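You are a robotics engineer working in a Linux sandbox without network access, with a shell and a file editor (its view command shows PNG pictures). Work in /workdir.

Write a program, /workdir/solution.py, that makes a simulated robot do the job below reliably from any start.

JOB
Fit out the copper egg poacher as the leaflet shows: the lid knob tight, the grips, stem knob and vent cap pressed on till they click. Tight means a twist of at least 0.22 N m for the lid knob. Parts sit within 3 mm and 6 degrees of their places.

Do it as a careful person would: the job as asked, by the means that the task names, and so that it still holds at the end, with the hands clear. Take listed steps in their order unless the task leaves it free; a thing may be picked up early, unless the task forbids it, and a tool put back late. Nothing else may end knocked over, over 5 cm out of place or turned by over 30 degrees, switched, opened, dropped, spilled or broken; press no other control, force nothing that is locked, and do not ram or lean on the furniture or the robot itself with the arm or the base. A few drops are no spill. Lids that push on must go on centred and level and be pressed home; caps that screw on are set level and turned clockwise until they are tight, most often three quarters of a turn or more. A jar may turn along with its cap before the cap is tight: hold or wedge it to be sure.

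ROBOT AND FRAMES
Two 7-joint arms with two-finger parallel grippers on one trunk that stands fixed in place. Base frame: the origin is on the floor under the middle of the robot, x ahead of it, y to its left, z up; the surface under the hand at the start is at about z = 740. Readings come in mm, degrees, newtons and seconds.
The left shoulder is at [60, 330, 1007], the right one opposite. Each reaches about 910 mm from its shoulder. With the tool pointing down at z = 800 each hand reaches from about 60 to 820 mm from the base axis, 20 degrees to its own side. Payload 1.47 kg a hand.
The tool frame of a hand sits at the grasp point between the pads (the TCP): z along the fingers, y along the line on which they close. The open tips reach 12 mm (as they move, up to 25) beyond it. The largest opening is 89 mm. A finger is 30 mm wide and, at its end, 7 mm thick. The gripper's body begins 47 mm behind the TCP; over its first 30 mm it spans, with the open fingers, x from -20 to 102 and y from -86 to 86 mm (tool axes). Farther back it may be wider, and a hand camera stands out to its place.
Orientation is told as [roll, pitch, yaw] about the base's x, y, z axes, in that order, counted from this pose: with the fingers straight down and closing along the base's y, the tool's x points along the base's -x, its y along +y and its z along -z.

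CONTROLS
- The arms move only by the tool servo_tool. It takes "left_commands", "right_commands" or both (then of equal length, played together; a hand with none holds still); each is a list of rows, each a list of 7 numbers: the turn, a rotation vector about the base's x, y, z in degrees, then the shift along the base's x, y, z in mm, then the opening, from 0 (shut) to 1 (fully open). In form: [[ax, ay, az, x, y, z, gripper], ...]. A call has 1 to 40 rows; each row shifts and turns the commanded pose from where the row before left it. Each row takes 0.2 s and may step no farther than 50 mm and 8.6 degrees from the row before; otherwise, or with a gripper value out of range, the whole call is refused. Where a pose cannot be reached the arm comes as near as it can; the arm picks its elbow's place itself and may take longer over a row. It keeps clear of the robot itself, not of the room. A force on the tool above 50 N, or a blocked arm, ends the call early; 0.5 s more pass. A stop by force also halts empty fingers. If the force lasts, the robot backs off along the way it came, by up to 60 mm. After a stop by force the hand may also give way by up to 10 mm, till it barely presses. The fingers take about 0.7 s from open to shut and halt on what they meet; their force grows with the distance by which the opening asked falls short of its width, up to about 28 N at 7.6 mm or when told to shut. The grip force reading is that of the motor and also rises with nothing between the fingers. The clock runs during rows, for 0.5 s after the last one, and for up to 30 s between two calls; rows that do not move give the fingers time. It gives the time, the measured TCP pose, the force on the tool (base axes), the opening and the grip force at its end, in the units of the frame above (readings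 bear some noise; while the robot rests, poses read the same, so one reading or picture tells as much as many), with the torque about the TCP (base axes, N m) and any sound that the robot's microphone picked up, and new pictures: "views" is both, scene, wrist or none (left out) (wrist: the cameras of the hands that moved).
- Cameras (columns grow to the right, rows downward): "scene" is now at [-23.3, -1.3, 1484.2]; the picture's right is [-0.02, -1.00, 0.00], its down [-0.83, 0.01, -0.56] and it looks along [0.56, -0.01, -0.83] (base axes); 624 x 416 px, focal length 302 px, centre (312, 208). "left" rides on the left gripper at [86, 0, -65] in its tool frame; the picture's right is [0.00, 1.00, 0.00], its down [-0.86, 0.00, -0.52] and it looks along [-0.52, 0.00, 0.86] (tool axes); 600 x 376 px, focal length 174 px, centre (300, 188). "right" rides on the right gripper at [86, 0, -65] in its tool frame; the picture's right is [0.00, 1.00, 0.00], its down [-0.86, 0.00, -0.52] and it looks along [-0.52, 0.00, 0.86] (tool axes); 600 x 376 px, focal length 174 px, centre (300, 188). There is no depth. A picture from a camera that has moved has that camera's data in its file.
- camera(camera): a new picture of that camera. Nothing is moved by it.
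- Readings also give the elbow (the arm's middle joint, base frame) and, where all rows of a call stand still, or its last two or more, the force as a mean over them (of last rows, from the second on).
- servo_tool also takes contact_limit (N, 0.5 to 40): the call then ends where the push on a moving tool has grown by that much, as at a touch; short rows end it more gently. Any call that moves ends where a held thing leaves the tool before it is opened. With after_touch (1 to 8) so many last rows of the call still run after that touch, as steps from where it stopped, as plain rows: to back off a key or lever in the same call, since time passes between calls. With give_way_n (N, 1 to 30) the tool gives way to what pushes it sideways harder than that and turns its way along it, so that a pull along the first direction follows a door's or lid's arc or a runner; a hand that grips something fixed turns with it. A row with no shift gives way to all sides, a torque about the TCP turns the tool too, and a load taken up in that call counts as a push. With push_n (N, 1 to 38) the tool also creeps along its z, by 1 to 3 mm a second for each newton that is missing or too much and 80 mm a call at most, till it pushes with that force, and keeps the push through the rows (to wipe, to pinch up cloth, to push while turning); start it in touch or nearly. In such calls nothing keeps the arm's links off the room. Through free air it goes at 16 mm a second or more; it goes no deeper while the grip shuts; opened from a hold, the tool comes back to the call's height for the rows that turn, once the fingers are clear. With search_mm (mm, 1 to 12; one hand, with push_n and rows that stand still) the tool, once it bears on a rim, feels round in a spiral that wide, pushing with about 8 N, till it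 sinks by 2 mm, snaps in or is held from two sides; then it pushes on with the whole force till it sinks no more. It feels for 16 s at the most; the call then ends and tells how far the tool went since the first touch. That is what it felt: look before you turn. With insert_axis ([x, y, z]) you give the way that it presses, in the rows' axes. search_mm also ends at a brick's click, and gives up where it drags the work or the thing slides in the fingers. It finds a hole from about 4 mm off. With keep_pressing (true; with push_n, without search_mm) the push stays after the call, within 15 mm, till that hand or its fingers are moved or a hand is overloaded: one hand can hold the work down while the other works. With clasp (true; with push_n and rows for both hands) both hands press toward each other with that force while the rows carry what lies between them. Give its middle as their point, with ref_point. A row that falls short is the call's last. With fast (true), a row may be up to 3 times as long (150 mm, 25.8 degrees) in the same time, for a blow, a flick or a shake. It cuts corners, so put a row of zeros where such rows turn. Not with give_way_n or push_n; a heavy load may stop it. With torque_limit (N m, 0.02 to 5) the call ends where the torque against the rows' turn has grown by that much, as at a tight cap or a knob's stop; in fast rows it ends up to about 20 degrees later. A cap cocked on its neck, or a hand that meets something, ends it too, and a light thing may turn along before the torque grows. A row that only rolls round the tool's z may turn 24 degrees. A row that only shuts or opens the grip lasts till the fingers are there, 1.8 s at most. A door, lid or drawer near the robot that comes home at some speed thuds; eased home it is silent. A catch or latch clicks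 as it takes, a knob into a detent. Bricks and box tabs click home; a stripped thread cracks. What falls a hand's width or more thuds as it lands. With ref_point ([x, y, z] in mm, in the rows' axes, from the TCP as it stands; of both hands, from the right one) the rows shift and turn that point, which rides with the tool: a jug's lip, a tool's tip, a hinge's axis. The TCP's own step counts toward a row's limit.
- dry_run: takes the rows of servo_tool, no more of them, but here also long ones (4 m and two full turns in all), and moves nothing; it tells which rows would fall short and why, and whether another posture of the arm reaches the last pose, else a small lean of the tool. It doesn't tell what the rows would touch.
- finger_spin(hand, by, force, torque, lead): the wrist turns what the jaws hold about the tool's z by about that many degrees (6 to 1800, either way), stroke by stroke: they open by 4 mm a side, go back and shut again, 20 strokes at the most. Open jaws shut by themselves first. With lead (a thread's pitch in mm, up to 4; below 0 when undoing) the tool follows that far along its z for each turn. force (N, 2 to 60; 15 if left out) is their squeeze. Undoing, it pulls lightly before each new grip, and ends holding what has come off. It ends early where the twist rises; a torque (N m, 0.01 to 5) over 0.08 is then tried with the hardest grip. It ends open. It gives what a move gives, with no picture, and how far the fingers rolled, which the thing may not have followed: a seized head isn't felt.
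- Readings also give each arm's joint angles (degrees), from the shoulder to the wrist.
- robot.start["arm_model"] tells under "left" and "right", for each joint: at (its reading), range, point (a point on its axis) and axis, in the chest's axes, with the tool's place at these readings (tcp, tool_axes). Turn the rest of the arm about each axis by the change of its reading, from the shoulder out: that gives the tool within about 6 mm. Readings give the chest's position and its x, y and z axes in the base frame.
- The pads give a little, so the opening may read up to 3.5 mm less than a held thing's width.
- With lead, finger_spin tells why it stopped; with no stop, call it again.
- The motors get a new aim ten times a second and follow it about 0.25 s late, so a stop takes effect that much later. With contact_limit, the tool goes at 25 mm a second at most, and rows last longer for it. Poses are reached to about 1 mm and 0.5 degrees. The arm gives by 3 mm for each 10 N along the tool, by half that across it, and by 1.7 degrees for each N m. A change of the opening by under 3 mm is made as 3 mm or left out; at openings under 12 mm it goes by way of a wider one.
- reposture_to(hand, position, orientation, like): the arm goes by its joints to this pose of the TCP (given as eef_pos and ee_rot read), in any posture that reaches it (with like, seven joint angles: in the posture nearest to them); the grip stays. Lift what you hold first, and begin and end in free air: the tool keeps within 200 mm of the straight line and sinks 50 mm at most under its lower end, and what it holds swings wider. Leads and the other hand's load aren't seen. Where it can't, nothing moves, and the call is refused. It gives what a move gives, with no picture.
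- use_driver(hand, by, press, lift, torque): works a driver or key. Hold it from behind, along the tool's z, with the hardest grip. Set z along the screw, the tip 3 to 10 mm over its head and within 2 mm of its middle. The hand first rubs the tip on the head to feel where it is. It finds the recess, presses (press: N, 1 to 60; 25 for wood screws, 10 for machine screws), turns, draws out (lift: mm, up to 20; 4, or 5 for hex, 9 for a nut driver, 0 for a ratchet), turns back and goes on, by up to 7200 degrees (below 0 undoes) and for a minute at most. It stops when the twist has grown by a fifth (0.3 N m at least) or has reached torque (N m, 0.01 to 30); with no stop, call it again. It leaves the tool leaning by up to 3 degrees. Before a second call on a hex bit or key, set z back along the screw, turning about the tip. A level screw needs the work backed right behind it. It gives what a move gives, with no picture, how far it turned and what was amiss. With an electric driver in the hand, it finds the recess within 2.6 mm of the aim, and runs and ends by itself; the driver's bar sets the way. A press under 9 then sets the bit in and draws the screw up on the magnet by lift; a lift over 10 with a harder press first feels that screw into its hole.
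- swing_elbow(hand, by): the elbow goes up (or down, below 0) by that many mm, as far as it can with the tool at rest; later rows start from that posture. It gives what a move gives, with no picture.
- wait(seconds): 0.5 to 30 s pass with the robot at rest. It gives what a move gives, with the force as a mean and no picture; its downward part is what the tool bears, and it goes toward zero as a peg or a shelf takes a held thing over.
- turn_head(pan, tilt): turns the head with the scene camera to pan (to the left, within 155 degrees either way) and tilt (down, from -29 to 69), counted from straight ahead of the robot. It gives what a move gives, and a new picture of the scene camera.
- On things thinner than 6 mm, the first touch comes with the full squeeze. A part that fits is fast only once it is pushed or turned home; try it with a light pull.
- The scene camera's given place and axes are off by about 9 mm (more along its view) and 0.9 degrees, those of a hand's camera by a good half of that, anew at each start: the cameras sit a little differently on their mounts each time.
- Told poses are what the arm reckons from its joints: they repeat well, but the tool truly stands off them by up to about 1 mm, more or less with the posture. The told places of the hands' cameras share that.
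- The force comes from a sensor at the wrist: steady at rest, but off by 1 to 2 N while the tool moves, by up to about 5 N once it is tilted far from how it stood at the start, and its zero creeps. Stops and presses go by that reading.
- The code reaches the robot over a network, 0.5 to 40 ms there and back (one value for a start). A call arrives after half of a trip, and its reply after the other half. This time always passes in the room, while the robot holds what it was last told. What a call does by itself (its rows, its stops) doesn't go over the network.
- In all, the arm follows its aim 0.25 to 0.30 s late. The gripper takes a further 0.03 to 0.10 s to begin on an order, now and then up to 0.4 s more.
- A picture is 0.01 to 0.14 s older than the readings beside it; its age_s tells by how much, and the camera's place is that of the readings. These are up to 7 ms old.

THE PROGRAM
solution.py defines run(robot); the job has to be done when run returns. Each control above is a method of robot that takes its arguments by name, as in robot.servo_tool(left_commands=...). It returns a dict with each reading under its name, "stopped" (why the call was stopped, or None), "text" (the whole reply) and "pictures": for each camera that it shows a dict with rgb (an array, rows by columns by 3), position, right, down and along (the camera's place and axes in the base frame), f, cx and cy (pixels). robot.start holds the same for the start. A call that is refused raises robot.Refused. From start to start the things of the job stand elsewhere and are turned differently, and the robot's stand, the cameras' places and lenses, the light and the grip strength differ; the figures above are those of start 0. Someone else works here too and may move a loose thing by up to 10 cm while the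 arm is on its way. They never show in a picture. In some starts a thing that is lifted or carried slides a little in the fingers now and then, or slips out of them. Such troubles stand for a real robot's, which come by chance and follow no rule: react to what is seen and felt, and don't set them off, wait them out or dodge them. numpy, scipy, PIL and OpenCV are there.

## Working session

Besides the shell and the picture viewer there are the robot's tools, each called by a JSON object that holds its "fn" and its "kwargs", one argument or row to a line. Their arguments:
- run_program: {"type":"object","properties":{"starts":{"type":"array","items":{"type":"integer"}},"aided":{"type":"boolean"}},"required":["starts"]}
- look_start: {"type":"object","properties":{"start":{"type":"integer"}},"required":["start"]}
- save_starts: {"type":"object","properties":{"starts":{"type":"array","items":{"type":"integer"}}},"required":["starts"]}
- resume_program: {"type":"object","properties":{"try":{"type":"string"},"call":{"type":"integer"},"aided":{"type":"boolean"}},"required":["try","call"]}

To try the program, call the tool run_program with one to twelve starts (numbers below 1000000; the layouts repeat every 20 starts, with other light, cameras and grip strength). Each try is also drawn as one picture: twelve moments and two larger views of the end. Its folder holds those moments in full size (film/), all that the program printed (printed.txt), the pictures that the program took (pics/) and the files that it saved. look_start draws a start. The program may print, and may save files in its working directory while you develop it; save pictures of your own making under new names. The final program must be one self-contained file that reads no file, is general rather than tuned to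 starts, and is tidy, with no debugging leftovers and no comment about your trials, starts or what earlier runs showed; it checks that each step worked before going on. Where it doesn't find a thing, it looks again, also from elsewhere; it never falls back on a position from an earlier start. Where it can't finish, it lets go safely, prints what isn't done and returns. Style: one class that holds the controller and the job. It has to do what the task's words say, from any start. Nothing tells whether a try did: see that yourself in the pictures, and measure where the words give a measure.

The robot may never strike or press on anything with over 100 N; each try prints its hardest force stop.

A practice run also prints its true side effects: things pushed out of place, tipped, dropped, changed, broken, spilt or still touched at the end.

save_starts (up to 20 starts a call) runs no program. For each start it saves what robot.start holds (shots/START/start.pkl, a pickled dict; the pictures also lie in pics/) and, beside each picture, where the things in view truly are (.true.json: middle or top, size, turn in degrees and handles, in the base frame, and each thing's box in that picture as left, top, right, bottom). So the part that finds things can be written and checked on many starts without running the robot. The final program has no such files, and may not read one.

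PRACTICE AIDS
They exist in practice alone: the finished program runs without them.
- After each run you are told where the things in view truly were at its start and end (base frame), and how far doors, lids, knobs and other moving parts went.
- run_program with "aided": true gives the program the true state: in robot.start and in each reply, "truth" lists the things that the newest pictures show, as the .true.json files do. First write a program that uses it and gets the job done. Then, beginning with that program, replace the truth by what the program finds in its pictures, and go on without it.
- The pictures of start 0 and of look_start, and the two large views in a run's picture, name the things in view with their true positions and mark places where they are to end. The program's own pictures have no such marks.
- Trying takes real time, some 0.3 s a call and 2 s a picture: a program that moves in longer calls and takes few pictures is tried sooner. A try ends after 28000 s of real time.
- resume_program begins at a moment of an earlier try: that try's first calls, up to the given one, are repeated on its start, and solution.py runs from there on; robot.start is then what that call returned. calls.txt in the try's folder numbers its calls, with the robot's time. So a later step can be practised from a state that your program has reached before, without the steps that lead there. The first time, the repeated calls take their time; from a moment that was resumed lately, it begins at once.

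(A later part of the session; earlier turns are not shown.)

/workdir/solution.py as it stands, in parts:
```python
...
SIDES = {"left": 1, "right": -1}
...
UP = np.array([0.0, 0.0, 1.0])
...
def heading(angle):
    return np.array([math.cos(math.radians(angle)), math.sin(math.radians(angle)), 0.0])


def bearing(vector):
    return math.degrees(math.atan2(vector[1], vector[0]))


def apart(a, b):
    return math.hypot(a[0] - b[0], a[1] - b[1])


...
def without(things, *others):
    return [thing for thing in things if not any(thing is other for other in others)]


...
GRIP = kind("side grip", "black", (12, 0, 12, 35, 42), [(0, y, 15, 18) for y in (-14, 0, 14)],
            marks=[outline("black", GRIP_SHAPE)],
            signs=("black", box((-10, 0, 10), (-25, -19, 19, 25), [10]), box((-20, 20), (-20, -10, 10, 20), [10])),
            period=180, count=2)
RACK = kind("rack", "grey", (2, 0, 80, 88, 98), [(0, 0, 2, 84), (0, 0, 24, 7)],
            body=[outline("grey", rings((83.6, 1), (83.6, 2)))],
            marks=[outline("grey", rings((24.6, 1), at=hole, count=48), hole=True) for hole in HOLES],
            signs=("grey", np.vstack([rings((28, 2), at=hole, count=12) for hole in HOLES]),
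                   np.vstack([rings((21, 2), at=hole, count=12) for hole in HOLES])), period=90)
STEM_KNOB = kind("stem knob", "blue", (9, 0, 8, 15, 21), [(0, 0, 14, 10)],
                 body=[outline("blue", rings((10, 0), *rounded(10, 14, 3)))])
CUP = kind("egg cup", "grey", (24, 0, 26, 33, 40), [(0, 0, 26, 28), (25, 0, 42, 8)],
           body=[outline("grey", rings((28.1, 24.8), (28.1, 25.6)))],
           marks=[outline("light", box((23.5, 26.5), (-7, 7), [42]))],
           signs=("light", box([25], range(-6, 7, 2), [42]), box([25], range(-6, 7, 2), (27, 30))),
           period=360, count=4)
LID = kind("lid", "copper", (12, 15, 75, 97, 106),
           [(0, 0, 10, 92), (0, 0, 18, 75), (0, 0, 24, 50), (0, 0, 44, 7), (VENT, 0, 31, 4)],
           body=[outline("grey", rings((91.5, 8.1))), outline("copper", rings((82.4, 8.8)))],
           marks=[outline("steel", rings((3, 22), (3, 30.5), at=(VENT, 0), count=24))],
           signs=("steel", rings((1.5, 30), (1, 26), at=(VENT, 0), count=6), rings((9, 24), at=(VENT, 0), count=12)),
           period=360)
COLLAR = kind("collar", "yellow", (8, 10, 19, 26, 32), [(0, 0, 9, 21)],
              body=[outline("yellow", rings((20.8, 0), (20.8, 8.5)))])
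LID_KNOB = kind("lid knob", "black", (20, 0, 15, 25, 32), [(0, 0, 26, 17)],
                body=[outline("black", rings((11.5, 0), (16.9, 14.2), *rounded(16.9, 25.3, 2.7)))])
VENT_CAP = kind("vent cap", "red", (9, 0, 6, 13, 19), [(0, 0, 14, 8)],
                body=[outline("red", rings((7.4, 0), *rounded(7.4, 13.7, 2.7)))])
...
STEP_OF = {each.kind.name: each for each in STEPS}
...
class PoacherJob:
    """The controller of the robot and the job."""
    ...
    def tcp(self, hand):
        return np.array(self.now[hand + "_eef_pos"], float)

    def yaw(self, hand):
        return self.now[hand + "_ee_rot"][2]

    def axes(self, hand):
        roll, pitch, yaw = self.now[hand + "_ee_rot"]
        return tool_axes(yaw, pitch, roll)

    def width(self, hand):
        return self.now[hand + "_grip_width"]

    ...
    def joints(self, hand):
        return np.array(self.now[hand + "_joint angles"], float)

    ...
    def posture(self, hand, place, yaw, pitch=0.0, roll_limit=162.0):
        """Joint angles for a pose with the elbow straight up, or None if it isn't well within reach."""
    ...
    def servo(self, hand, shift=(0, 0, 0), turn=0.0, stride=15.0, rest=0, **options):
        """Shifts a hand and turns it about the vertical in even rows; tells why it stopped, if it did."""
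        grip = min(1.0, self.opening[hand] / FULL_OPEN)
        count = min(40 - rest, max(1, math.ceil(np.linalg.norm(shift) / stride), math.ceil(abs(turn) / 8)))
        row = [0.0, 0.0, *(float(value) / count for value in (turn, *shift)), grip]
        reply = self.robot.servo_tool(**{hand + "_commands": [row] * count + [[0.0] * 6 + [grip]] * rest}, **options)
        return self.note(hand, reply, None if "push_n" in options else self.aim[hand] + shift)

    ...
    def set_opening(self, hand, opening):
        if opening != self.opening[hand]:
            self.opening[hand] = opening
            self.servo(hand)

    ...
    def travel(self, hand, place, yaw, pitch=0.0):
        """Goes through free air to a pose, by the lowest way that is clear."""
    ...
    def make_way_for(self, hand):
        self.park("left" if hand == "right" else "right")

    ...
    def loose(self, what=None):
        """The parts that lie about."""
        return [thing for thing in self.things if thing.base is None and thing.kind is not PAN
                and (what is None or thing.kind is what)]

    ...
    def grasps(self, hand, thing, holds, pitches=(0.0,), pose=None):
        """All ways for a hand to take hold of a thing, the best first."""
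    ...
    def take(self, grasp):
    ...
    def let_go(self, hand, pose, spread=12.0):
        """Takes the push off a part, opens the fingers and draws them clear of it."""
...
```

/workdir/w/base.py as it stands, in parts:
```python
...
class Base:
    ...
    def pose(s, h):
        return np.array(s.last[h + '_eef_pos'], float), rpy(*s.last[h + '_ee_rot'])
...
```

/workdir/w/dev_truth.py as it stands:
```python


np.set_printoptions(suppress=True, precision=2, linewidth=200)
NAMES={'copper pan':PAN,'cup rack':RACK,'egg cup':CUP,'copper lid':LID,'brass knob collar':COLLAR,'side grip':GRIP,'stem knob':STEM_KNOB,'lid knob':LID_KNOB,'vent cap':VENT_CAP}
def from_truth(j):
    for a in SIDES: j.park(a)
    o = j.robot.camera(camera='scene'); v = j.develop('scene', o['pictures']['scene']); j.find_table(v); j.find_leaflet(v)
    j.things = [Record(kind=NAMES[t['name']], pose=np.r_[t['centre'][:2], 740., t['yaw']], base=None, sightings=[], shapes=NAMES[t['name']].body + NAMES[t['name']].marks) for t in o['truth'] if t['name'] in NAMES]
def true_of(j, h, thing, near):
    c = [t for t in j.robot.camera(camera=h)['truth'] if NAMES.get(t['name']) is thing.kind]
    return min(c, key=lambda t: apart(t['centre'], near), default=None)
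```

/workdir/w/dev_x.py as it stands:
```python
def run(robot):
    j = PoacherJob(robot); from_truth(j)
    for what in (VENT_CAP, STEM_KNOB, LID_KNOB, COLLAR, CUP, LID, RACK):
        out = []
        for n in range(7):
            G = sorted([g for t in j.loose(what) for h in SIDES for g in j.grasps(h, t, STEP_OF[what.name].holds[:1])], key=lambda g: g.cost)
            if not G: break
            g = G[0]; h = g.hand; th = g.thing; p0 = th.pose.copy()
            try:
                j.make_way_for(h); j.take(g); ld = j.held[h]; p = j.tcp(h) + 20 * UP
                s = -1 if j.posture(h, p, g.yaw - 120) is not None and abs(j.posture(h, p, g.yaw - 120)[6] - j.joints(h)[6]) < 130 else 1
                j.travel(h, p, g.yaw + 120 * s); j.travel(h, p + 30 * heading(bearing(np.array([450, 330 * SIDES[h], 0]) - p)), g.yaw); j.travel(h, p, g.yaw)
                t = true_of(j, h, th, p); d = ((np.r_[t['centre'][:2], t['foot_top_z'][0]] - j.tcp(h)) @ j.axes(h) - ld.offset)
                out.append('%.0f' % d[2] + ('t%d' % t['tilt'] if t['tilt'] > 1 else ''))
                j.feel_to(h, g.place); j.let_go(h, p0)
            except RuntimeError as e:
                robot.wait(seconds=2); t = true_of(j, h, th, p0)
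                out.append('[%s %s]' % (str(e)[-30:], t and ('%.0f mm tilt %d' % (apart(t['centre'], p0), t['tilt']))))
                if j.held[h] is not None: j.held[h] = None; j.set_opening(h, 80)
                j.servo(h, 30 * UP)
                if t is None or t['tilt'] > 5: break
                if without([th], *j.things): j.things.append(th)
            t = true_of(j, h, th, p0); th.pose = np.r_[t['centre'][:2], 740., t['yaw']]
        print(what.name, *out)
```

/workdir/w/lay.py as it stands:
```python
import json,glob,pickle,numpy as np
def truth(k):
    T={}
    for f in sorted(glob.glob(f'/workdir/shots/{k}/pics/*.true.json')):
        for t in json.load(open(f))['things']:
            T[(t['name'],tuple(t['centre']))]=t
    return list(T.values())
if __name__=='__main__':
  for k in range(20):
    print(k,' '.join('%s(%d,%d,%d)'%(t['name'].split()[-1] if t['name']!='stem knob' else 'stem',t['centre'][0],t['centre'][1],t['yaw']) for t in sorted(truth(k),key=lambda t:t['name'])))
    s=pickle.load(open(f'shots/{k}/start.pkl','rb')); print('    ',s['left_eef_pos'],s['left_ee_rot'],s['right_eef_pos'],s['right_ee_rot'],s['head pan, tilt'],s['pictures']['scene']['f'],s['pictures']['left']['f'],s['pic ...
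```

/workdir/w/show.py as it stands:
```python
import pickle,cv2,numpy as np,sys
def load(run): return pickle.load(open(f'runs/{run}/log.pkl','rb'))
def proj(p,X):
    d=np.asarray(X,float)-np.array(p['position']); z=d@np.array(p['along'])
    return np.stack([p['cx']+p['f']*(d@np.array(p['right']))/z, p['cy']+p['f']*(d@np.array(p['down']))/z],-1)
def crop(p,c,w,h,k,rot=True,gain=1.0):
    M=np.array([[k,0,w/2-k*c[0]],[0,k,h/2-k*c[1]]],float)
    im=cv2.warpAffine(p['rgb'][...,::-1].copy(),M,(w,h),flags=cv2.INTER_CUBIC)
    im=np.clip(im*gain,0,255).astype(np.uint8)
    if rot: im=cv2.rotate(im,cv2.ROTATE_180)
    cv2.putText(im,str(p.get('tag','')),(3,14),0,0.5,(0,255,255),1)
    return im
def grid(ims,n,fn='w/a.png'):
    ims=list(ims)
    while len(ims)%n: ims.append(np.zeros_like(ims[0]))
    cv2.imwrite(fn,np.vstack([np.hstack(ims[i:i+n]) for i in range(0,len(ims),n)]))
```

{"fn": "run_program", "kwargs": {
  "starts": [0,3,17],
  "aided": true
}}

```text
start 0: the program ran to its end; ended at 1071 s after 586 calls; force stops 0; side effects: none; picture: runs/028_start0/film.png
truly, at the start (base frame, mm): copper pan middle [486.0, -44.0, 773.0], turned -90.0 degrees; cup rack middle [617.0, 385.0, 752.0], turned 114.0 degrees; egg cup middle [386.0, 163.0, 761.0], turned 164.0 degrees; egg cup middle [457.0, 321.0, 761.0], turned -9.0 degrees; egg cup middle [347.0, 315.0, 761.0], turned -47.0 degrees; egg cup middle [548.0, 138.0, 761.0], turned -40.0 degrees; copper lid middle [522.0, -398.0, 762.0], turned -100.0 degrees; brass knob collar middle [522.0, -232.0, 744.0], turned -102.0 degrees; side grip middle [297.0, -28.0, 747.0], turned -169.0 degrees; side grip middle [341.0, -160.0, 747.0], turned 143.0 degrees; stem knob middle [366.0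, -5.0, 747.0], turned -38.0 degrees; lid knob middle [357.0, -334.0, 753.0], turned -94.0 degrees; vent cap middle [451.0, -214.0, 747.0], turned 8.0 degrees; leaflet middle [720.0, -20.0, 873.0], turned -94.0 degrees
truly, at the end (base frame, mm): copper pan middle [486.0, -44.0, 773.0], turned -90.0 degrees; cup rack middle [614.0, 383.0, 752.0], turned 8.0 degrees; egg cup middle [386.0, 163.0, 761.0], turned 164.0 degrees; egg cup middle [457.0, 321.0, 761.0], turned -9.0 degrees; egg cup middle [339.0, 317.0, 761.0], turned -48.0 degrees; egg cup middle [548.0, 138.0, 761.0], turned -40.0 degrees; copper lid middle [521.0, -399.0, 762.0], turned -101.0 degrees; brass knob collar middle [520.0, -235.0, 744.0], turned 15.0 degrees; side grip middle [297.0, -28.0, 747.0], turned -169.0 degrees; side grip middle [341.0, -160.0, 747.0], turned 143.0 degrees; stem knob middle [366.0, -8.0, 747.0], turned -46.0 degrees; lid knob middle [363.0, -434.0, 756.0], turned 174.0 degrees; leaflet middle [720.0, -20.0, 873.0], turned -94.0 degrees
vent cap -0 0 [ slipped out of the right hand 24 mm tilt 28]
stem knob -0 -1 0 0 -0 4 -0
lid knob 0 0 1 0 -0 [ slipped out of the right hand 99 mm tilt 70]
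collar -1 0 [ slipped out of the right hand 4 mm tilt 0] 0 -0 -0 0
egg cup 0 -1 0 -1 -0 1 1
lid 1 1 1 0 -0 0 0
rack 5 7 6 [k slipped out of the left hand 4 mm tilt 0] 0 1 -0

start 3: the program ran to its end; ended at 1113 s after 606 calls; force stops 0; side effects: none; picture: runs/028_start3/film.png
truly, at the start (base frame, mm): copper pan middle [475.0, 31.0, 773.0], turned -169.0 degrees; cup rack middle [531.0, 399.0, 752.0], turned 78.0 degrees; egg cup middle [490.0, 555.0, 761.0], turned -37.0 degrees; egg cup middle [309.0, 297.0, 761.0], turned 13.0 degrees; egg cup middle [291.0, 403.0, 761.0], turned 97.0 degrees; egg cup middle [384.0, 212.0, 761.0], turned 23.0 degrees; copper lid middle [495.0, -298.0, 762.0], turned 50.0 degrees; brass knob collar middle [316.0, -270.0, 744.0], turned 96.0 degrees; side grip middle [295.0, 84.0, 747.0], turned -28.0 degrees; side grip middle [285.0, -12.0, 747.0], turned -173.0 degrees; stem knob middle [376.0, 324.0, 747.0], turned 152.0 degrees; lid knob middle [298.0, -349.0, 753.0], turned -95.0 degrees; vent cap middle [588.0, -141.0, 747.0], turned 58.0 degrees
truly, at the end (base frame, mm): copper pan middle [475.0, 31.0, 773.0], turned -169.0 degrees; cup rack middle [528.0, 403.0, 752.0], turned 78.0 degrees; egg cup middle [490.0, 555.0, 761.0], turned -37.0 degrees; egg cup middle [303.0, 303.0, 761.0], turned 29.0 degrees; egg cup middle [291.0, 403.0, 761.0], turned 97.0 degrees; egg cup middle [384.0, 212.0, 761.0], turned 23.0 degrees; copper lid middle [493.0, -299.0, 762.0], turned 56.0 degrees; brass knob collar middle [311.0, -270.0, 744.0], turned 98.0 degrees; side grip middle [295.0, 84.0, 747.0], turned -28.0 degrees; side grip middle [285.0, -12.0, 747.0], turned -173.0 degrees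; stem knob middle [372.0, 326.0, 747.0], turned 150.0 degrees; lid knob middle [294.0, -349.0, 753.0], turned -101.0 degrees; leaflet middle [785.0, 95.0, 873.0], turned -90.0 degrees
vent cap -0 -0 -44 [right hand missed the vent cap 0 mm tilt 90]
stem knob 0 0 0 -0 0 -2 -2
lid knob -0 0 0 0 -0 -0 -0
collar 0 0 0 0 0 0 -0
egg cup 0 1 -1 0 -0 0 -0
lid 0 0 1 1 -0 0 [ slipped out of the right hand 0 mm tilt 0]
rack 0 -0 0 1 0 1 0

start 17: the program ran to its end; ended at 1157 s after 630 calls; force stops 0; side effects: none; picture: runs/028_start17/film.png
truly, at the start (base frame, mm): copper pan middle [515.0, 30.0, 773.0], turned -90.0 degrees; cup rack middle [621.0, 296.0, 752.0], turned -74.0 degrees; egg cup middle [353.0, 174.0, 761.0], turned -16.0 degrees; egg cup middle [403.0, 347.0, 761.0], turned 148.0 degrees; egg cup middle [595.0, 485.0, 761.0], turned -154.0 degrees; egg cup middle [463.0, 243.0, 761.0], turned 51.0 degrees; copper lid middle [568.0, -258.0, 762.0], turned -70.0 degrees; brass knob collar middle [385.0, -199.0, 744.0], turned 84.0 degrees; side grip middle [372.0, 48.0, 747.0], turned -135.0 degrees; side grip middle [345.0, -53.0, 747.0], turned -168.0 degrees; stem knob middle [475.0, 550.0, 747.0], turned 166.0 degrees; lid knob middle [351.0, -326.0, 753.0], turned -142.0 degrees; vent cap middle [308.0, -210.0, 747.0], turned -12.0 degrees
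truly, at the end (base frame, mm): copper pan middle [515.0, 30.0, 773.0], turned -90.0 degrees; cup rack middle [623.0, 298.0, 752.0], turned -143.0 degrees; egg cup middle [351.0, 174.0, 761.0], turned -20.0 degrees; egg cup middle [403.0, 347.0, 761.0], turned 148.0 degrees; egg cup middle [595.0, 485.0, 761.0], turned -154.0 degrees; egg cup middle [463.0, 243.0, 761.0], turned 51.0 degrees; copper lid middle [568.0, -262.0, 762.0], turned -102.0 degrees; brass knob collar middle [386.0, -204.0, 744.0], turned 75.0 degrees; side grip middle [372.0, 48.0, 747.0], turned -135.0 degrees; side grip middle [345.0, -53.0, 747.0], turned -168.0 degrees; stem knob middle [487.0, 558.0, 747.0], turned 177.0 degrees; lid knob middle [349.0, -331.0, 753.0], turned -146.0 degrees; vent cap middle [308.0, -213.0, 747.0], turned 1.0 degrees; stitched buffing mop middle [480.0, -740.0, 1111.0], turned -150.0 degrees; leaflet middle [828.0, -98.0, 873.0], turned -81.0 degrees
vent cap 0 0 -0 -0 0 -0 0
stem knob -0 -1 0 -0 5 -0 -0
lid knob -0 -0 0 0 -0 -0 -0
collar 0 -0 0 -0 1 0 -0
egg cup -0 -0 -0 1 -1 -0 1
lid [ slipped out of the right hand 2 mm tilt 0] [the right hand missed the lid 0 mm tilt 0] 3 [ slipped out of the right hand 1 mm tilt 0] 1 0 0
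rack 0 [k slipped out of the left hand 3 mm tilt 0] 0 6 0 0 0
```

```bash
cd /workdir; ls runs/028_start3/pics | head -24 | tr '\n' ' '; cat > w/t.py <<'E'
exec(open('w/off.py').read())
def pics(run):
    return [f for f in sorted(glob.glob('runs/'+run+'/pics/*.png'),key=lambda f:int(os.path.basename(f).split('_')[0])) if not os.path.basename(f).startswith('000')]
ims=[]
for run,idx in (('028_start3',(3,5,6,7)),('028_start0',(3,5)),('027_start17',(-1,-2))):
  for i in idx:
    f=pics(run)[i]; im=cv2.imread(f)
    a=crop(dict(rgb=im[...,::-1],tag=run+' '+os.path.basename(f)),(300,150),400,400,2,gain=1.3); ims.append(a)
grid(ims,4)
E
python3 w/t.py
```

```text
000_left.json 000_left.png 000_right.json 000_right.png 000_scene.json 000_scene.png 003_scene.json 003_scene.png 014_right.json 014_right.png 019_right.json 019_right.png 030_right.json 030_right.png 035_right.json 035_right.png 046_right.json 046_right.png 051_right.json 051_right.png 061_right.json 061_right.png 076_left.json 076_left.png 
```

View /workdir/w/a.png

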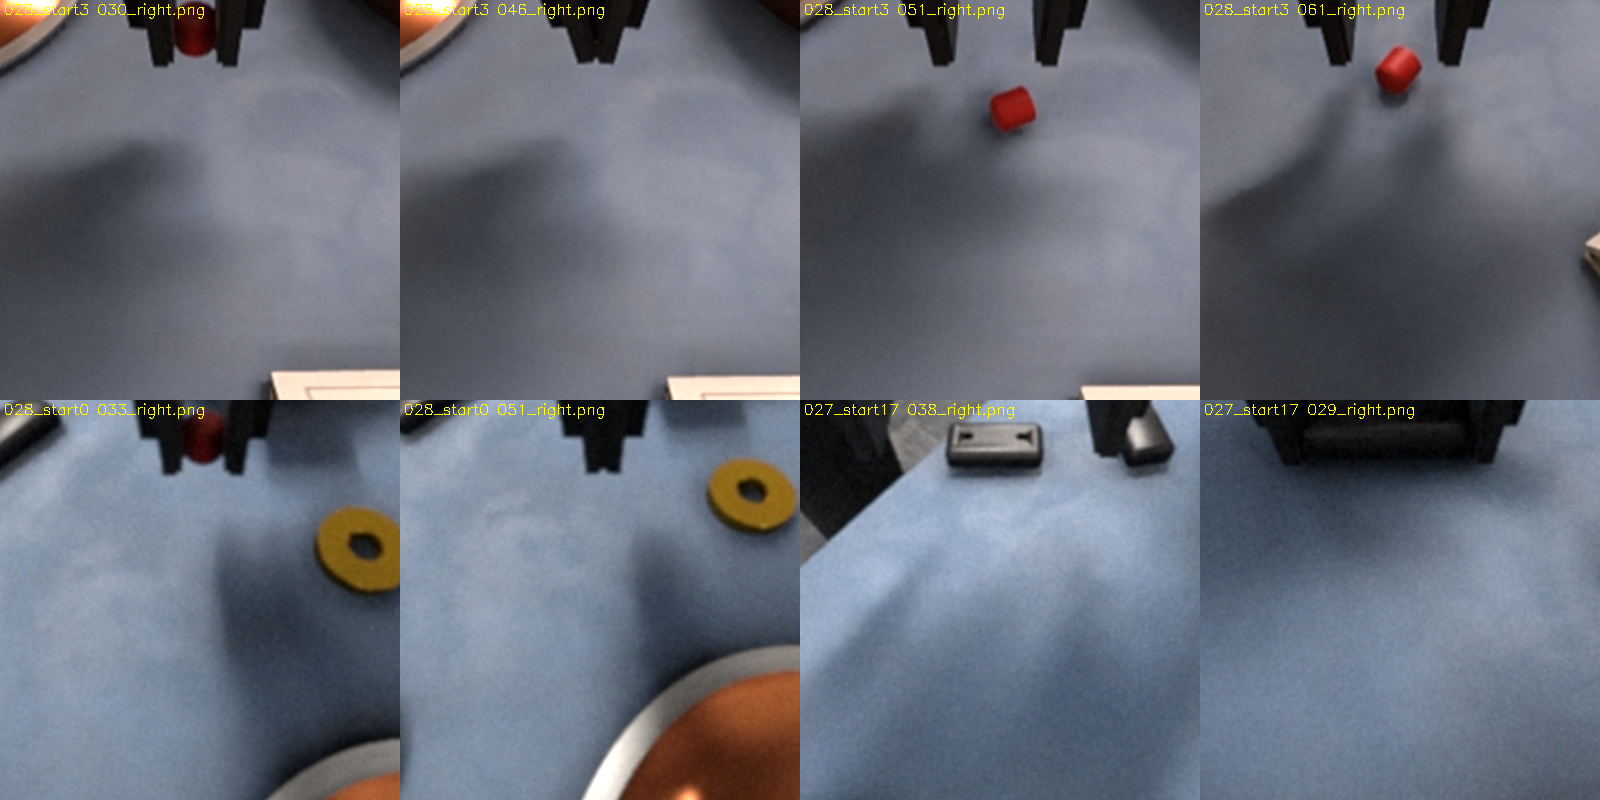

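```bash
cd /workdir; python3 - <<'E'
s=open('w/dev_x.py').read()
s=s.replace("(VENT_CAP, STEM_KNOB, LID_KNOB, COLLAR, CUP, LID, RACK)","(RACK, LID)").replace("range(7)","range(5)")
s=s.replace("""                j.travel(h, p, g.yaw + 120 * s); j.travel(h, p + 30 * heading(bearing(np.array([450, 330 * SIDES[h], 0]) - p)), g.yaw); j.travel(h, p, g.yaw)
                t = true_of(j, h, th, p); d = ((np.r_[t['centre'][:2], t['foot_top_z'][0]] - j.tcp(h)) @ j.axes(h) - ld.offset)
                out.append('%.0f' % d[2] + ('t%d' % t['tilt'] if t['tilt'] > 1 else ''))
""","""                out.append('| y%d' % g.yaw)
                for q, y in ((p, g.yaw + 120 * s), (p + 30 * heading(bearing(np.array([450, 330 * SIDES[h], 0]) - p)), g.yaw), (p, g.yaw)):
                    j.travel(h, q, y)
                    t = true_of(j, h, th, p); d = ((np.r_[t['centre'][:2], t['foot_top_z'][0]] - j.tcp(h)) @ j.axes(h) - ld.offset)
                    out.append('%.0f' % d[2] + ('t%d' % t['tilt'] if t['tilt'] > 1 else ''))
""")
open('w/dev_x.py','w').write(s)
E
cat src/[0-9]*.py w/dev_truth.py w/dev_x.py > solution.py
```

```text
(no output)
```

{"fn": "run_program", "kwargs": {
  "starts": [0,17],
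  "aided": true
}}

```text
start 0: the program ran to its end; ended at 234 s after 145 calls; force stops 0; side effects: none; picture: runs/029_start0/film.png
truly, at the start (base frame, mm): copper pan middle [486.0, -44.0, 773.0], turned -90.0 degrees; cup rack middle [617.0, 385.0, 752.0], turned 114.0 degrees; egg cup middle [386.0, 163.0, 761.0], turned 164.0 degrees; egg cup middle [457.0, 321.0, 761.0], turned -9.0 degrees; egg cup middle [347.0, 315.0, 761.0], turned -47.0 degrees; egg cup middle [548.0, 138.0, 761.0], turned -40.0 degrees; copper lid middle [522.0, -398.0, 762.0], turned -100.0 degrees; brass knob collar middle [522.0, -232.0, 744.0], turned -102.0 degrees; side grip middle [297.0, -28.0, 747.0], turned -169.0 degrees; side grip middle [341.0, -160.0, 747.0], turned 143.0 degrees; stem knob middle [366.0, -5.0, 747.0], turned -38.0 degrees; lid knob middle [357.0, -334.0, 753.0], turned -94.0 degrees; vent cap middle [451.0, -214.0, 747.0], turned 8.0 degrees; leaflet middle [720.0, -20.0, 873.0], turned -94.0 degrees
truly, at the end (base frame, mm): copper pan middle [486.0, -44.0, 773.0], turned -90.0 degrees; cup rack middle [616.0, 385.0, 752.0], turned 113.0 degrees; egg cup middle [386.0, 163.0, 761.0], turned 164.0 degrees; egg cup middle [457.0, 321.0, 761.0], turned -9.0 degrees; egg cup middle [347.0, 315.0, 761.0], turned -47.0 degrees; egg cup middle [548.0, 138.0, 761.0], turned -40.0 degrees; copper lid middle [500.0, -374.0, 762.0], turned -106.0 degrees; brass knob collar middle [522.0, -232.0, 744.0], turned -102.0 degrees; side grip middle [297.0, -28.0, 747.0], turned -169.0 degrees; side grip middle [341.0, -160.0, 747.0], turned 143.0 degrees; stem knob middle [366.0, -5.0, 747.0], turned -38.0 degrees; lid knob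 middle [357.0, -334.0, 753.0], turned -94.0 degrees; vent cap middle [451.0, -214.0, 747.0], turned 8.0 degrees; leaflet middle [720.0, -20.0, 873.0], turned -94.0 degrees
rack | y180 0 -0 0 | y180 1 -0 0 | y180 0 0 -0 | y180 1 1 1 | y180 1 0 0
lid | y180 1 1 -0 [ slipped out of the right hand 1 mm tilt 0] | y180 0 0 0 | y180 0 1 1 | y180 -0 [ slipped out of the right hand 33 mm tilt 0]

start 17: the program ran to its end; ended at 241 s after 148 calls; force stops 0; side effects: none; picture: runs/029_start17/film.png
truly, at the start (base frame, mm): copper pan middle [515.0, 30.0, 773.0], turned -90.0 degrees; cup rack middle [621.0, 296.0, 752.0], turned -74.0 degrees; egg cup middle [353.0, 174.0, 761.0], turned -16.0 degrees; egg cup middle [403.0, 347.0, 761.0], turned 148.0 degrees; egg cup middle [595.0, 485.0, 761.0], turned -154.0 degrees; egg cup middle [463.0, 243.0, 761.0], turned 51.0 degrees; copper lid middle [568.0, -258.0, 762.0], turned -70.0 degrees; brass knob collar middle [385.0, -199.0, 744.0], turned 84.0 degrees; side grip middle [372.0, 48.0, 747.0], turned -135.0 degrees; side grip middle [345.0, -53.0, 747.0], turned -168.0 degrees; stem knob middle [475.0, 550.0, 747.0], turned 166.0 degrees; lid knob middle [351.0, -326.0, 753.0], turned -142.0 degrees; vent cap middle [308.0, -210.0, 747.0], turned -12.0 degrees
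truly, at the end (base frame, mm): copper pan middle [515.0, 30.0, 773.0], turned -90.0 degrees; cup rack middle [620.0, 296.0, 752.0], turned -79.0 degrees; egg cup middle [353.0, 174.0, 761.0], turned -16.0 degrees; egg cup middle [403.0, 347.0, 761.0], turned 148.0 degrees; egg cup middle [595.0, 485.0, 761.0], turned -154.0 degrees; egg cup middle [463.0, 243.0, 761.0], turned 51.0 degrees; copper lid middle [595.0, -305.0, 762.0], turned -77.0 degrees; brass knob collar middle [385.0, -199.0, 744.0], turned 84.0 degrees; side grip middle [372.0, 48.0, 747.0], turned -135.0 degrees; side grip middle [345.0, -53.0, 747.0], turned -168.0 degrees; stem knob middle [475.0, 550.0, 747.0], turned 166.0 degrees; lid knob middle [351.0, -326.0, 753.0], turned -142.0 degrees; leaflet middle [828.0, -98.0, 873.0], turned -81.0 degrees
rack | y180 1 -0 0 | y180 1 0 -0 | y180 0 0 0 | y180 -0 1 1 | y180 3 3 4
lid [the right hand missed the lid 51 mm tilt 0] | y180 1 1 1 | y180 0 0 0 | y180 0 0 1 | y180 1 0 1
```

```bash
cd /workdir; cat > w/t.py <<'E'
exec(open('w/off.py').read())
ims=[]
for f in ('028_start0/pics/051_right','028_start3/pics/046_right'):
    im=cv2.imread('runs/'+f+'.png')
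    ims.append(crop(dict(rgb=im[...,::-1],tag=f),(300,250),780,520,2,gain=1.6))
grid(ims,2)
E
python3 w/t.py; sed -n 40,54p runs/028_start0/calls.txt | tr '\n' ';'; ls runs/028_start0/pics | head -30 | tr '\n' ' '
```

```text
40 75.8 s wait;41 75.9 s camera;42 76.8 s servo_tool;43 78.1 s servo_tool;44 79.5 s reposture_to;45 84.2 s reposture_to;46 85.3 s reposture_to;47 90.6 s servo_tool;48 91.8 s servo_tool;49 92.7 s servo_tool;50 95.8 s reposture_to;51 96.6 s reposture_to;52 99.8 s reposture_to;53 100.7 s reposture_to;54 100.8 s camera;000_left.json 000_left.png 000_right.json 000_right.png 000_scene.json 000_scene.png 003_scene.json 003_scene.png 016_right.json 016_right.png 021_right.json 021_right.png 033_right.json 033_right.png 038_right.json 038_right.png 051_right.json 051_right.png 067_right.json 067_right.png 072_right.json 072_right.png 083_right.json 083_right.png 088_right.json 088_right.png 099_right.json 099_right.png 104_right.json 104_right.png 
```

View /workdir/w/a.png

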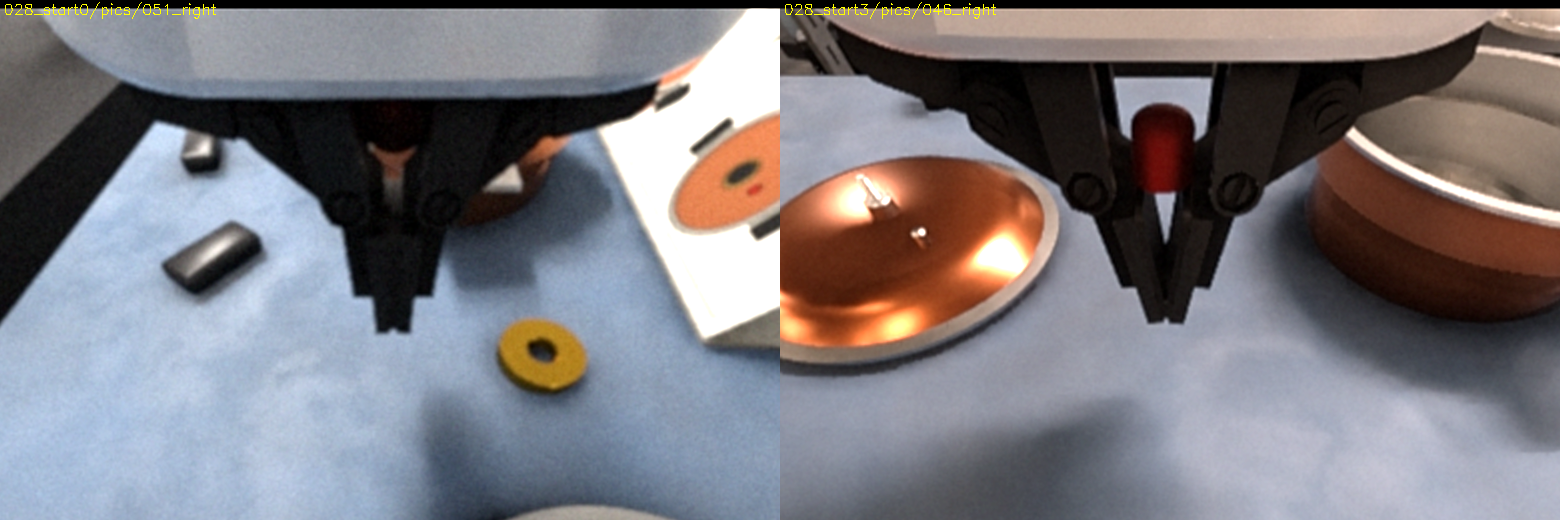

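```bash
cd /workdir; cat > w/dev_x.py <<'E'
SHORT = 3.5
def close_on(self, hand, name, width, place, over, yaw, pitch=0.0):
    opening = self.opening[hand]
    self.travel(hand, over, yaw, pitch); self.servo(hand, place - self.aim[hand], stride=6, rest=1)
    self.set_opening(hand, width - SHORT)
    if abs(self.width(hand) - width) > 1.5: raise RuntimeError('missed')
PoacherJob.close_on = close_on
def run(robot):
    j = PoacherJob(robot); from_truth(j)
    for what in (VENT_CAP, STEM_KNOB, LID_KNOB, GRIP, CUP):
        out = []; F = 0
        for n in range(14):
            G = sorted([g for t in j.loose(what) for h in SIDES for g in j.grasps(h, t, STEP_OF[what.name].holds[:1])], key=lambda g: g.cost)
            if not G: break
            g = G[0]; h = g.hand; th = g.thing; p0 = th.pose.copy()
            try:
                j.make_way_for(h); j.take(g); ld = j.held[h]; p = j.tcp(h) + 20 * UP; F = j.now[h + '_grasp_force']
                s = -1 if j.posture(h, p, g.yaw - 60) is not None and abs(j.posture(h, p, g.yaw - 60)[6] - j.joints(h)[6]) < 130 else 1
                j.travel(h, p + 30 * heading(bearing(np.array([450, 330 * SIDES[h], 0]) - p)), g.yaw + 60 * s); j.travel(h, p, g.yaw)
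                t = true_of(j, h, th, p); d = ((np.r_[t['centre'][:2], t['foot_top_z'][0]] - j.tcp(h)) @ j.axes(h) - ld.offset)
                if abs(d[2]) > 15: raise RuntimeError('unnoticed %.0f' % d[2])
                out.append('%.0f' % abs(d[2]) if abs(d[2]) < 1.5 else '%+.0f' % d[2]); out[-1] += ('t%d' % t['tilt'] if t['tilt'] > 1 else '')
                j.servo(h, g.place + d[2] * UP - j.aim[h], stride=8, rest=1); j.let_go(h, p0)
            except RuntimeError as e:
                robot.wait(seconds=2); t = true_of(j, h, th, p0)
                out.append('[%s %s]' % (str(e)[:7] + str(e)[-4:], t and ('%.0f mm z%d tilt %d' % (apart(t['centre'], j.tcp(h)), t['foot_top_z'][0], t['tilt']))))
                j.held[h] = None; j.set_opening(h, 60); j.servo(h, 30 * UP)
                if t is None or t['tilt'] > 5:
                    j.things = without(j.things, th); continue
                if without([th], *j.things): j.things.append(th)
            t = true_of(j, h, th, p0); th.pose = np.r_[t['centre'][:2], 740., t['yaw']]
        print(what.name, 'F%.0f' % F, *out)
E
cat src/[0-9]*.py w/dev_truth.py w/dev_x.py > solution.py
```

```text
(no output)
```

{"fn": "run_program", "kwargs": {
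  "starts": [0,3,17],
  "aided": true
}}

```text
start 0: the program ran to its end; ended at 794 s after 665 calls; force stops 0; side effects: none; picture: runs/030_start0/film.png
truly, at the start (base frame, mm): copper pan middle [486.0, -44.0, 773.0], turned -90.0 degrees; cup rack middle [617.0, 385.0, 752.0], turned 114.0 degrees; egg cup middle [386.0, 163.0, 761.0], turned 164.0 degrees; egg cup middle [457.0, 321.0, 761.0], turned -9.0 degrees; egg cup middle [347.0, 315.0, 761.0], turned -47.0 degrees; egg cup middle [548.0, 138.0, 761.0], turned -40.0 degrees; copper lid middle [522.0, -398.0, 762.0], turned -100.0 degrees; brass knob collar middle [522.0, -232.0, 744.0], turned -102.0 degrees; side grip middle [297.0, -28.0, 747.0], turned -169.0 degrees; side grip middle [341.0, -160.0, 747.0], turned 143.0 degrees; stem knob middle [366.0, -5.0, 747.0], turned -38.0 degrees; lid knob middle [357.0, -334.0, 753.0], turned -94.0 degrees; vent cap middle [451.0, -214.0, 747.0], turned 8.0 degrees; leaflet middle [720.0, -20.0, 873.0], turned -94.0 degrees
truly, at the end (base frame, mm): copper pan middle [482.0, -113.0, 773.0], turned -92.0 degrees; cup rack middle [617.0, 385.0, 752.0], turned 114.0 degrees; egg cup middle [386.0, 163.0, 761.0], turned 164.0 degrees; egg cup middle [457.0, 321.0, 761.0], turned -9.0 degrees; egg cup middle [339.0, 334.0, 761.0], turned -30.0 degrees; egg cup middle [548.0, 138.0, 761.0], turned -40.0 degrees; copper lid middle [522.0, -398.0, 762.0], turned -100.0 degrees; side grip middle [299.0, -29.0, 747.0], turned -169.0 degrees; side grip middle [341.0, -160.0, 747.0], turned 143.0 degrees; stem knob middle [369.0, -11.0, 747.0], turned -42.0 degrees; lid knob middle [285.0, -306.0, 753.0], turned -124.0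 degrees; vent cap middle [428.0, -228.0, 747.0], turned -62.0 degrees
vent cap F0 0 0 0 0 [unnoticd 51 26 mm z739 tilt 90]
stem knob F10 1 0 0 0 0 0 1 0 0 0 0 1 0 0
lid knob F0 0 0 0 1 [the rig one 77 mm z740 tilt 180]
side grip F11 0 1 0 0 0 0 0 0 0 0 0 1 1 0
egg cup F8 0 0 [unnoticd 51 3 mm z740 tilt 0] [unnoticd 50 17 mm z740 tilt 0] 0 1 0 1 0 0 1 0 0 1

start 3: the program ran to its end; ended at 1013 s after 867 calls; force stops 0; side effects: none; picture: runs/030_start3/film.png
truly, at the start (base frame, mm): copper pan middle [475.0, 31.0, 773.0], turned -169.0 degrees; cup rack middle [531.0, 399.0, 752.0], turned 78.0 degrees; egg cup middle [490.0, 555.0, 761.0], turned -37.0 degrees; egg cup middle [309.0, 297.0, 761.0], turned 13.0 degrees; egg cup middle [291.0, 403.0, 761.0], turned 97.0 degrees; egg cup middle [384.0, 212.0, 761.0], turned 23.0 degrees; copper lid middle [495.0, -298.0, 762.0], turned 50.0 degrees; brass knob collar middle [316.0, -270.0, 744.0], turned 96.0 degrees; side grip middle [295.0, 84.0, 747.0], turned -28.0 degrees; side grip middle [285.0, -12.0, 747.0], turned -173.0 degrees; stem knob middle [376.0, 324.0, 747.0], turned 152.0 degrees; lid knob middle [298.0, -349.0, 753.0], turned -95.0 degrees; vent cap middle [588.0, -141.0, 747.0], turned 58.0 degrees
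truly, at the end (base frame, mm): copper pan middle [475.0, 31.0, 773.0], turned -169.0 degrees; cup rack middle [531.0, 399.0, 752.0], turned 78.0 degrees; egg cup middle [304.0, 306.0, 761.0], turned 13.0 degrees; egg cup middle [291.0, 403.0, 761.0], turned 97.0 degrees; egg cup middle [384.0, 212.0, 761.0], turned 23.0 degrees; copper lid middle [495.0, -298.0, 762.0], turned 50.0 degrees; brass knob collar middle [316.0, -270.0, 744.0], turned 96.0 degrees; side grip middle [295.0, 84.0, 747.0], turned -28.0 degrees; side grip middle [282.0, -10.0, 747.0], turned -173.0 degrees; stem knob middle [375.0, 326.0, 747.0], turned 150.0 degrees; lid knob middle [297.0, -350.0, 753.0], turned -101.0 degrees
vent cap F11 0 0 0 0 0 0 0 0 0 0 0 0 0 0
stem knob F11 0 -2 0 0 0 1t3 0 0 1 1 0 0 0 0
lid knob F10 0 0 0 0 0 0 0 0 +2t2 0 0 0 0 +5t2
side grip F11 0 0 1 0 0 0 1 0 1 0 0 0 0 0
egg cup F9 0 1 1 0 1 0 0 1 0 1 +7t3 1 0 1

start 17: the program ran to its end; ended at 784 s after 664 calls; force stops 0; side effects: none; picture: runs/030_start17/film.png
truly, at the start (base frame, mm): copper pan middle [515.0, 30.0, 773.0], turned -90.0 degrees; cup rack middle [621.0, 296.0, 752.0], turned -74.0 degrees; egg cup middle [353.0, 174.0, 761.0], turned -16.0 degrees; egg cup middle [403.0, 347.0, 761.0], turned 148.0 degrees; egg cup middle [595.0, 485.0, 761.0], turned -154.0 degrees; egg cup middle [463.0, 243.0, 761.0], turned 51.0 degrees; copper lid middle [568.0, -258.0, 762.0], turned -70.0 degrees; brass knob collar middle [385.0, -199.0, 744.0], turned 84.0 degrees; side grip middle [372.0, 48.0, 747.0], turned -135.0 degrees; side grip middle [345.0, -53.0, 747.0], turned -168.0 degrees; stem knob middle [475.0, 550.0, 747.0], turned 166.0 degrees; lid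 knob middle [351.0, -326.0, 753.0], turned -142.0 degrees; vent cap middle [308.0, -210.0, 747.0], turned -12.0 degrees
truly, at the end (base frame, mm): copper pan middle [515.0, 30.0, 773.0], turned -90.0 degrees; cup rack middle [621.0, 296.0, 752.0], turned -74.0 degrees; egg cup middle [353.0, 174.0, 761.0], turned -7.0 degrees; egg cup middle [403.0, 347.0, 761.0], turned 148.0 degrees; egg cup middle [463.0, 243.0, 761.0], turned 51.0 degrees; copper lid middle [568.0, -258.0, 762.0], turned -70.0 degrees; brass knob collar middle [385.0, -199.0, 744.0], turned 84.0 degrees; side grip middle [372.0, 48.0, 747.0], turned -135.0 degrees; side grip middle [359.0, -82.0, 747.0], turned 139.0 degrees; lid knob middle [352.0, -333.0, 753.0], turned -146.0 degrees; vent cap middle [305.0, -200.0, 747.0], turned 74.0 degrees; stitched buffing mop middle [480.0, -740.0, 1111.0], turned -150.0 degrees
vent cap F10 0 0 0 0 [the venhand 15 mm z740 tilt 180]
stem knob F8 0 0 0 0 0 0 0 [the lef one 31 mm z736 tilt 90]
lid knob F7 0 0 +2 0 1 +5 0 0 1 0 0 0 0 0
side grip F8 0 0 0 0 0 0 0 1 0 0 [unnoticd 50 10 mm z740 tilt 0] [the rig one 7 mm z740 tilt 0] 0 0
egg cup F8 1 0 1 1 0 0 +2 0 0 0 1 0 0 0
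```

```bash
cd /workdir; cat > w/dev_x.py <<'E'
def run(robot):
    j = PoacherJob(robot); h = 'right'; j.opening[h] = 0.0
    def say(tag, tr=False):
        s = ''
        if tr:
            T = robot.camera(camera=h)['truth']; s = ' '.join('%s%s/%d' % (t['name'].split()[-1], tuple(int(c) for c in t['centre']), t['yaw']) for t in T if t['name'] in ('copper pan', 'copper lid', 'lid knob'))
        print('%.0f' % j.now['t'], tag, j.tcp(h), j.yaw(h), j.now[h + '_wrist_force'], j.now[h + '_torque'], j.width(h), j.joints(h)[6], (j.now['stopped'] or '')[:18], s)
    say('start', 1)
    for k in range(3):
        j.now = robot.finger_spin(hand=h, by=720, force=20, torque=0.08, lead=1.1); say('spin', 1)
        print([l for l in j.now['text'].splitlines() if not l.startswith(('left', 'right', 'chest', 'head', 't:'))], {k: v for k, v in j.now.items() if not k.startswith(('left', 'right', 'chest', 'head', 'text', 'pict', 'truth'))})
E
cat src/[0-9]*.py w/dev_truth.py w/dev_x.py > solution.py
```

```text
(no output)
```

{"fn": "resume_program", "kwargs": {
  "try": "020_start17",
  "call": 546,
  "aided": true
}}

```text
start 17: the program ran to its end; ended at 1070 s after 7 calls; force stops 0; side effects: none; picture: runs/031_start17/film.png
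truly, at the start (base frame, mm): copper pan middle [515.0, 30.0, 773.0], turned -90.0 degrees; cup rack middle [621.0, 296.0, 752.0], turned -74.0 degrees; egg cup middle [353.0, 174.0, 761.0], turned -16.0 degrees; egg cup middle [403.0, 347.0, 761.0], turned 148.0 degrees; egg cup middle [595.0, 485.0, 761.0], turned -154.0 degrees; egg cup middle [463.0, 243.0, 761.0], turned 51.0 degrees; copper lid middle [568.0, -258.0, 762.0], turned -70.0 degrees; brass knob collar middle [385.0, -199.0, 744.0], turned 84.0 degrees; side grip middle [372.0, 48.0, 747.0], turned -135.0 degrees; side grip middle [345.0, -53.0, 747.0], turned -168.0 degrees; stem knob middle [475.0, 550.0, 747.0], turned 166.0 degrees; lid knob middle [351.0, -326.0, 753.0], turned -142.0 degrees; vent cap middle [308.0, -210.0, 747.0], turned -12.0 degrees
truly, at the end (base frame, mm): copper pan middle [513.0, 30.0, 773.0], turned -92.0 degrees; copper lid middle [514.0, 30.0, 822.0], turned -122.0 degrees; brass knob collar middle [514.0, 30.0, 828.0], turned 46.0 degrees; side grip middle [516.0, 142.0, 802.0], turned -91.0 degrees; side grip middle [510.0, -82.0, 802.0], turned 87.0 degrees; lid knob middle [514.0, 30.0, 846.0], turned 27.0 degrees; vent cap middle [308.0, -210.0, 747.0], turned -12.0 degrees; leaflet middle [828.0, -98.0, 873.0], turned -81.0 degrees
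962 start [513.1  31.2 871.7] 13.5 [0.7, -0.7, -0.1] [0.15, 0.12, -0.01] 33.5 -155.3 stopped in row 14  pan(513, 30, 773)/-92 lid(513, 30, 822)/-92 knob(513, 30, 850)/51
1005 spin [513.4  31.1 869.4] -166.8 [0.4, -0.7, -0.5] [0.1, 0.08, -0.01] 49.9 23.5  pan(513, 30, 773)/-92 lid(513, 30, 822)/-101 knob(513, 30, 848)/51
['fingers rolled: 720.0', 'strokes: 5'] {'stopped': None, 't': 1004.8, 'fingers rolled': 720.0, 'strokes': 5}
1057 spin [513.8  31.2 866.2] -166.8 [0.8, -0.9, -0.6] [0.13, 0.14, -0.01] 49.9 26.9  pan(513, 30, 773)/-92 lid(514, 30, 822)/-121 knob(514, 30, 846)/50
['fingers rolled: 720.0', 'strokes: 6'] {'stopped': None, 't': 1057.2, 'fingers rolled': 720.0, 'strokes': 6}
1070 spin [513.7  31.2 866.3] 170.8 [0.7, -0.7, -0.5] [0.1, 0.11, -0.01] 49.3 48.0 the twist at the w pan(513, 30, 773)/-92 lid(514, 30, 822)/-122 knob(514, 30, 846)/27
['fingers rolled: 11.0', 'strokes: 2', 'stopped: the twist at the wrist rose to the torque asked for'] {'stopped': 'the twist at the wrist rose to the torque asked for', 't': 1069.5, 'fingers rolled': 11.0, 'strokes': 2}
```

```bash
cd /workdir; cut -c1-190 runs/021_start17/printed.txt
```

```text
962 start [513.1  31.2 871.7] 13.5 [0.7, -0.7, -0.1] [0.15, 0.12, -0.01] 33.5 25.6 stopped in row 14  pan(513, 30, 773)/-92 lid(513, 30, 822)/-92 knob(513, 30, 850)/51
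971 turn [513.8  32.5 869.9] 63.5 [1.9, 0.7, 4.2] [0.05, 0.17, 0.03] 33.5 26.1  pan(513, 30, 773)/-92 lid(514, 31, 822)/-92 knob(514, 31, 849)/101
972  open [512.8  31.2 868.1] 63.5 [0.5, -0.8, -0.4] [0.11, 0.09, -0.01] 45.3 0.0  
979  shut [514.3  32.1 870. ] 13.4 [0.9, -1.2, 0.0] [0.05, 0.08, -0.02] 33.5 26.1  
992 turn [515.4  35.8 868.7] 63.7 [3.4, 2.0, 5.3] [0.15, 0.05, 0.03] 33.5 25.9  pan(514, 33, 773)/-92 lid(514, 31, 822)/-92 knob(514, 31, 848)/158
993  open [513.7  32.8 865.8] 63.7 [0.7, -0.2, -0.4] [0.03, 0.11, -0.01] 45.3 0.1  
1001  shut [515.7  35.6 868.7] 13.4 [2.9, -0.4, -0.7] [0.05, 0.08, -0.03] 33.2 26.0  
1012 turn [516.9  39.1 867.1] 63.6 [2.9, 3.8, 3.2] [0.19, -0.03, 0.02] 33.2 25.9  pan(516, 37, 773)/-94 lid(515, 34, 822)/-93 knob(515, 34, 848)/-152
1013  open [515.6  35.7 863.3] 63.5 [0.6, -0.3, -0.6] [0.05, 0.11, -0.01] 45.0 0.1  
1021  shut [517.   39.  867.2] 13.5 [1.3, -1.6, -0.5] [0.05, 0.12, -0.01] 33.5 26.0  
1031 turn [518.5  42.7 865.7] 63.6 [1.8, 3.6, 6.1] [0.1, 0.05, 0.02] 33.5 25.8  pan(517, 39, 773)/-95 lid(517, 38, 822)/-93 knob(517, 38, 847)/-102
1032  open [516.6  39.6 862.4] 63.4 [0.4, -0.4, -0.7] [0.06, 0.08, -0.01] 45.3 0.2  
1040  shut [519.   41.1 866.3] 13.4 [0.9, -3.9, 1.5] [0.08, 0.17, 0.04] 33.5 25.9  
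1046 turn [519.3  44.8 865.3] 148.6 [0.3, -0.5, -0.3] [0.05, 0.09, -0.09] 33.5 25.7 stopped in row 29  pan(526, 42, 773)/-97 lid(526, 40, 822)/-97 knob(526, 40, 846)/42
1048  open [519.3  44.8 865.3] 148.6 [0.4, -0.7, -0.7] [0.1, 0.09, -0.01] 45.3 0.1  
1055  shut [518.9  44.9 865.6] 13.4 [0.8, -0.7, -0.6] [0.12, 0.16, -0.02] 33.2 26.4  
1056 push [520.2  45.9 865.7] 13.4 [-3.1, -3.6, 12.7] [0.02, 0.15, -0.03] 33.2 26.3  
1061 final [520.2  46.4 865.2] 3.0 [0.4, -1.3, 0.6] [0.09, 0.08, 0.0] 33.2 25.7 stopped in row 8 ( pan(524, 44, 773)/-97 lid(524, 46, 822)/-97 knob(524, 46, 846)/35
stopped in row 8 (right hand): the torque grew by the amount asked; the commanded pose is now the measured one
1062 wait [520.2  46.4 865.2] 3.0 [0.4, -0.9, -0.3] [0.12, 0.15, -0.05] 33.2 25.8  
1064 push [521.2  47.3 865.4] 3.0 [-5.7, -6.0, 13.6] [-0.07, 0.19, -0.05] 33.2 25.4  
```

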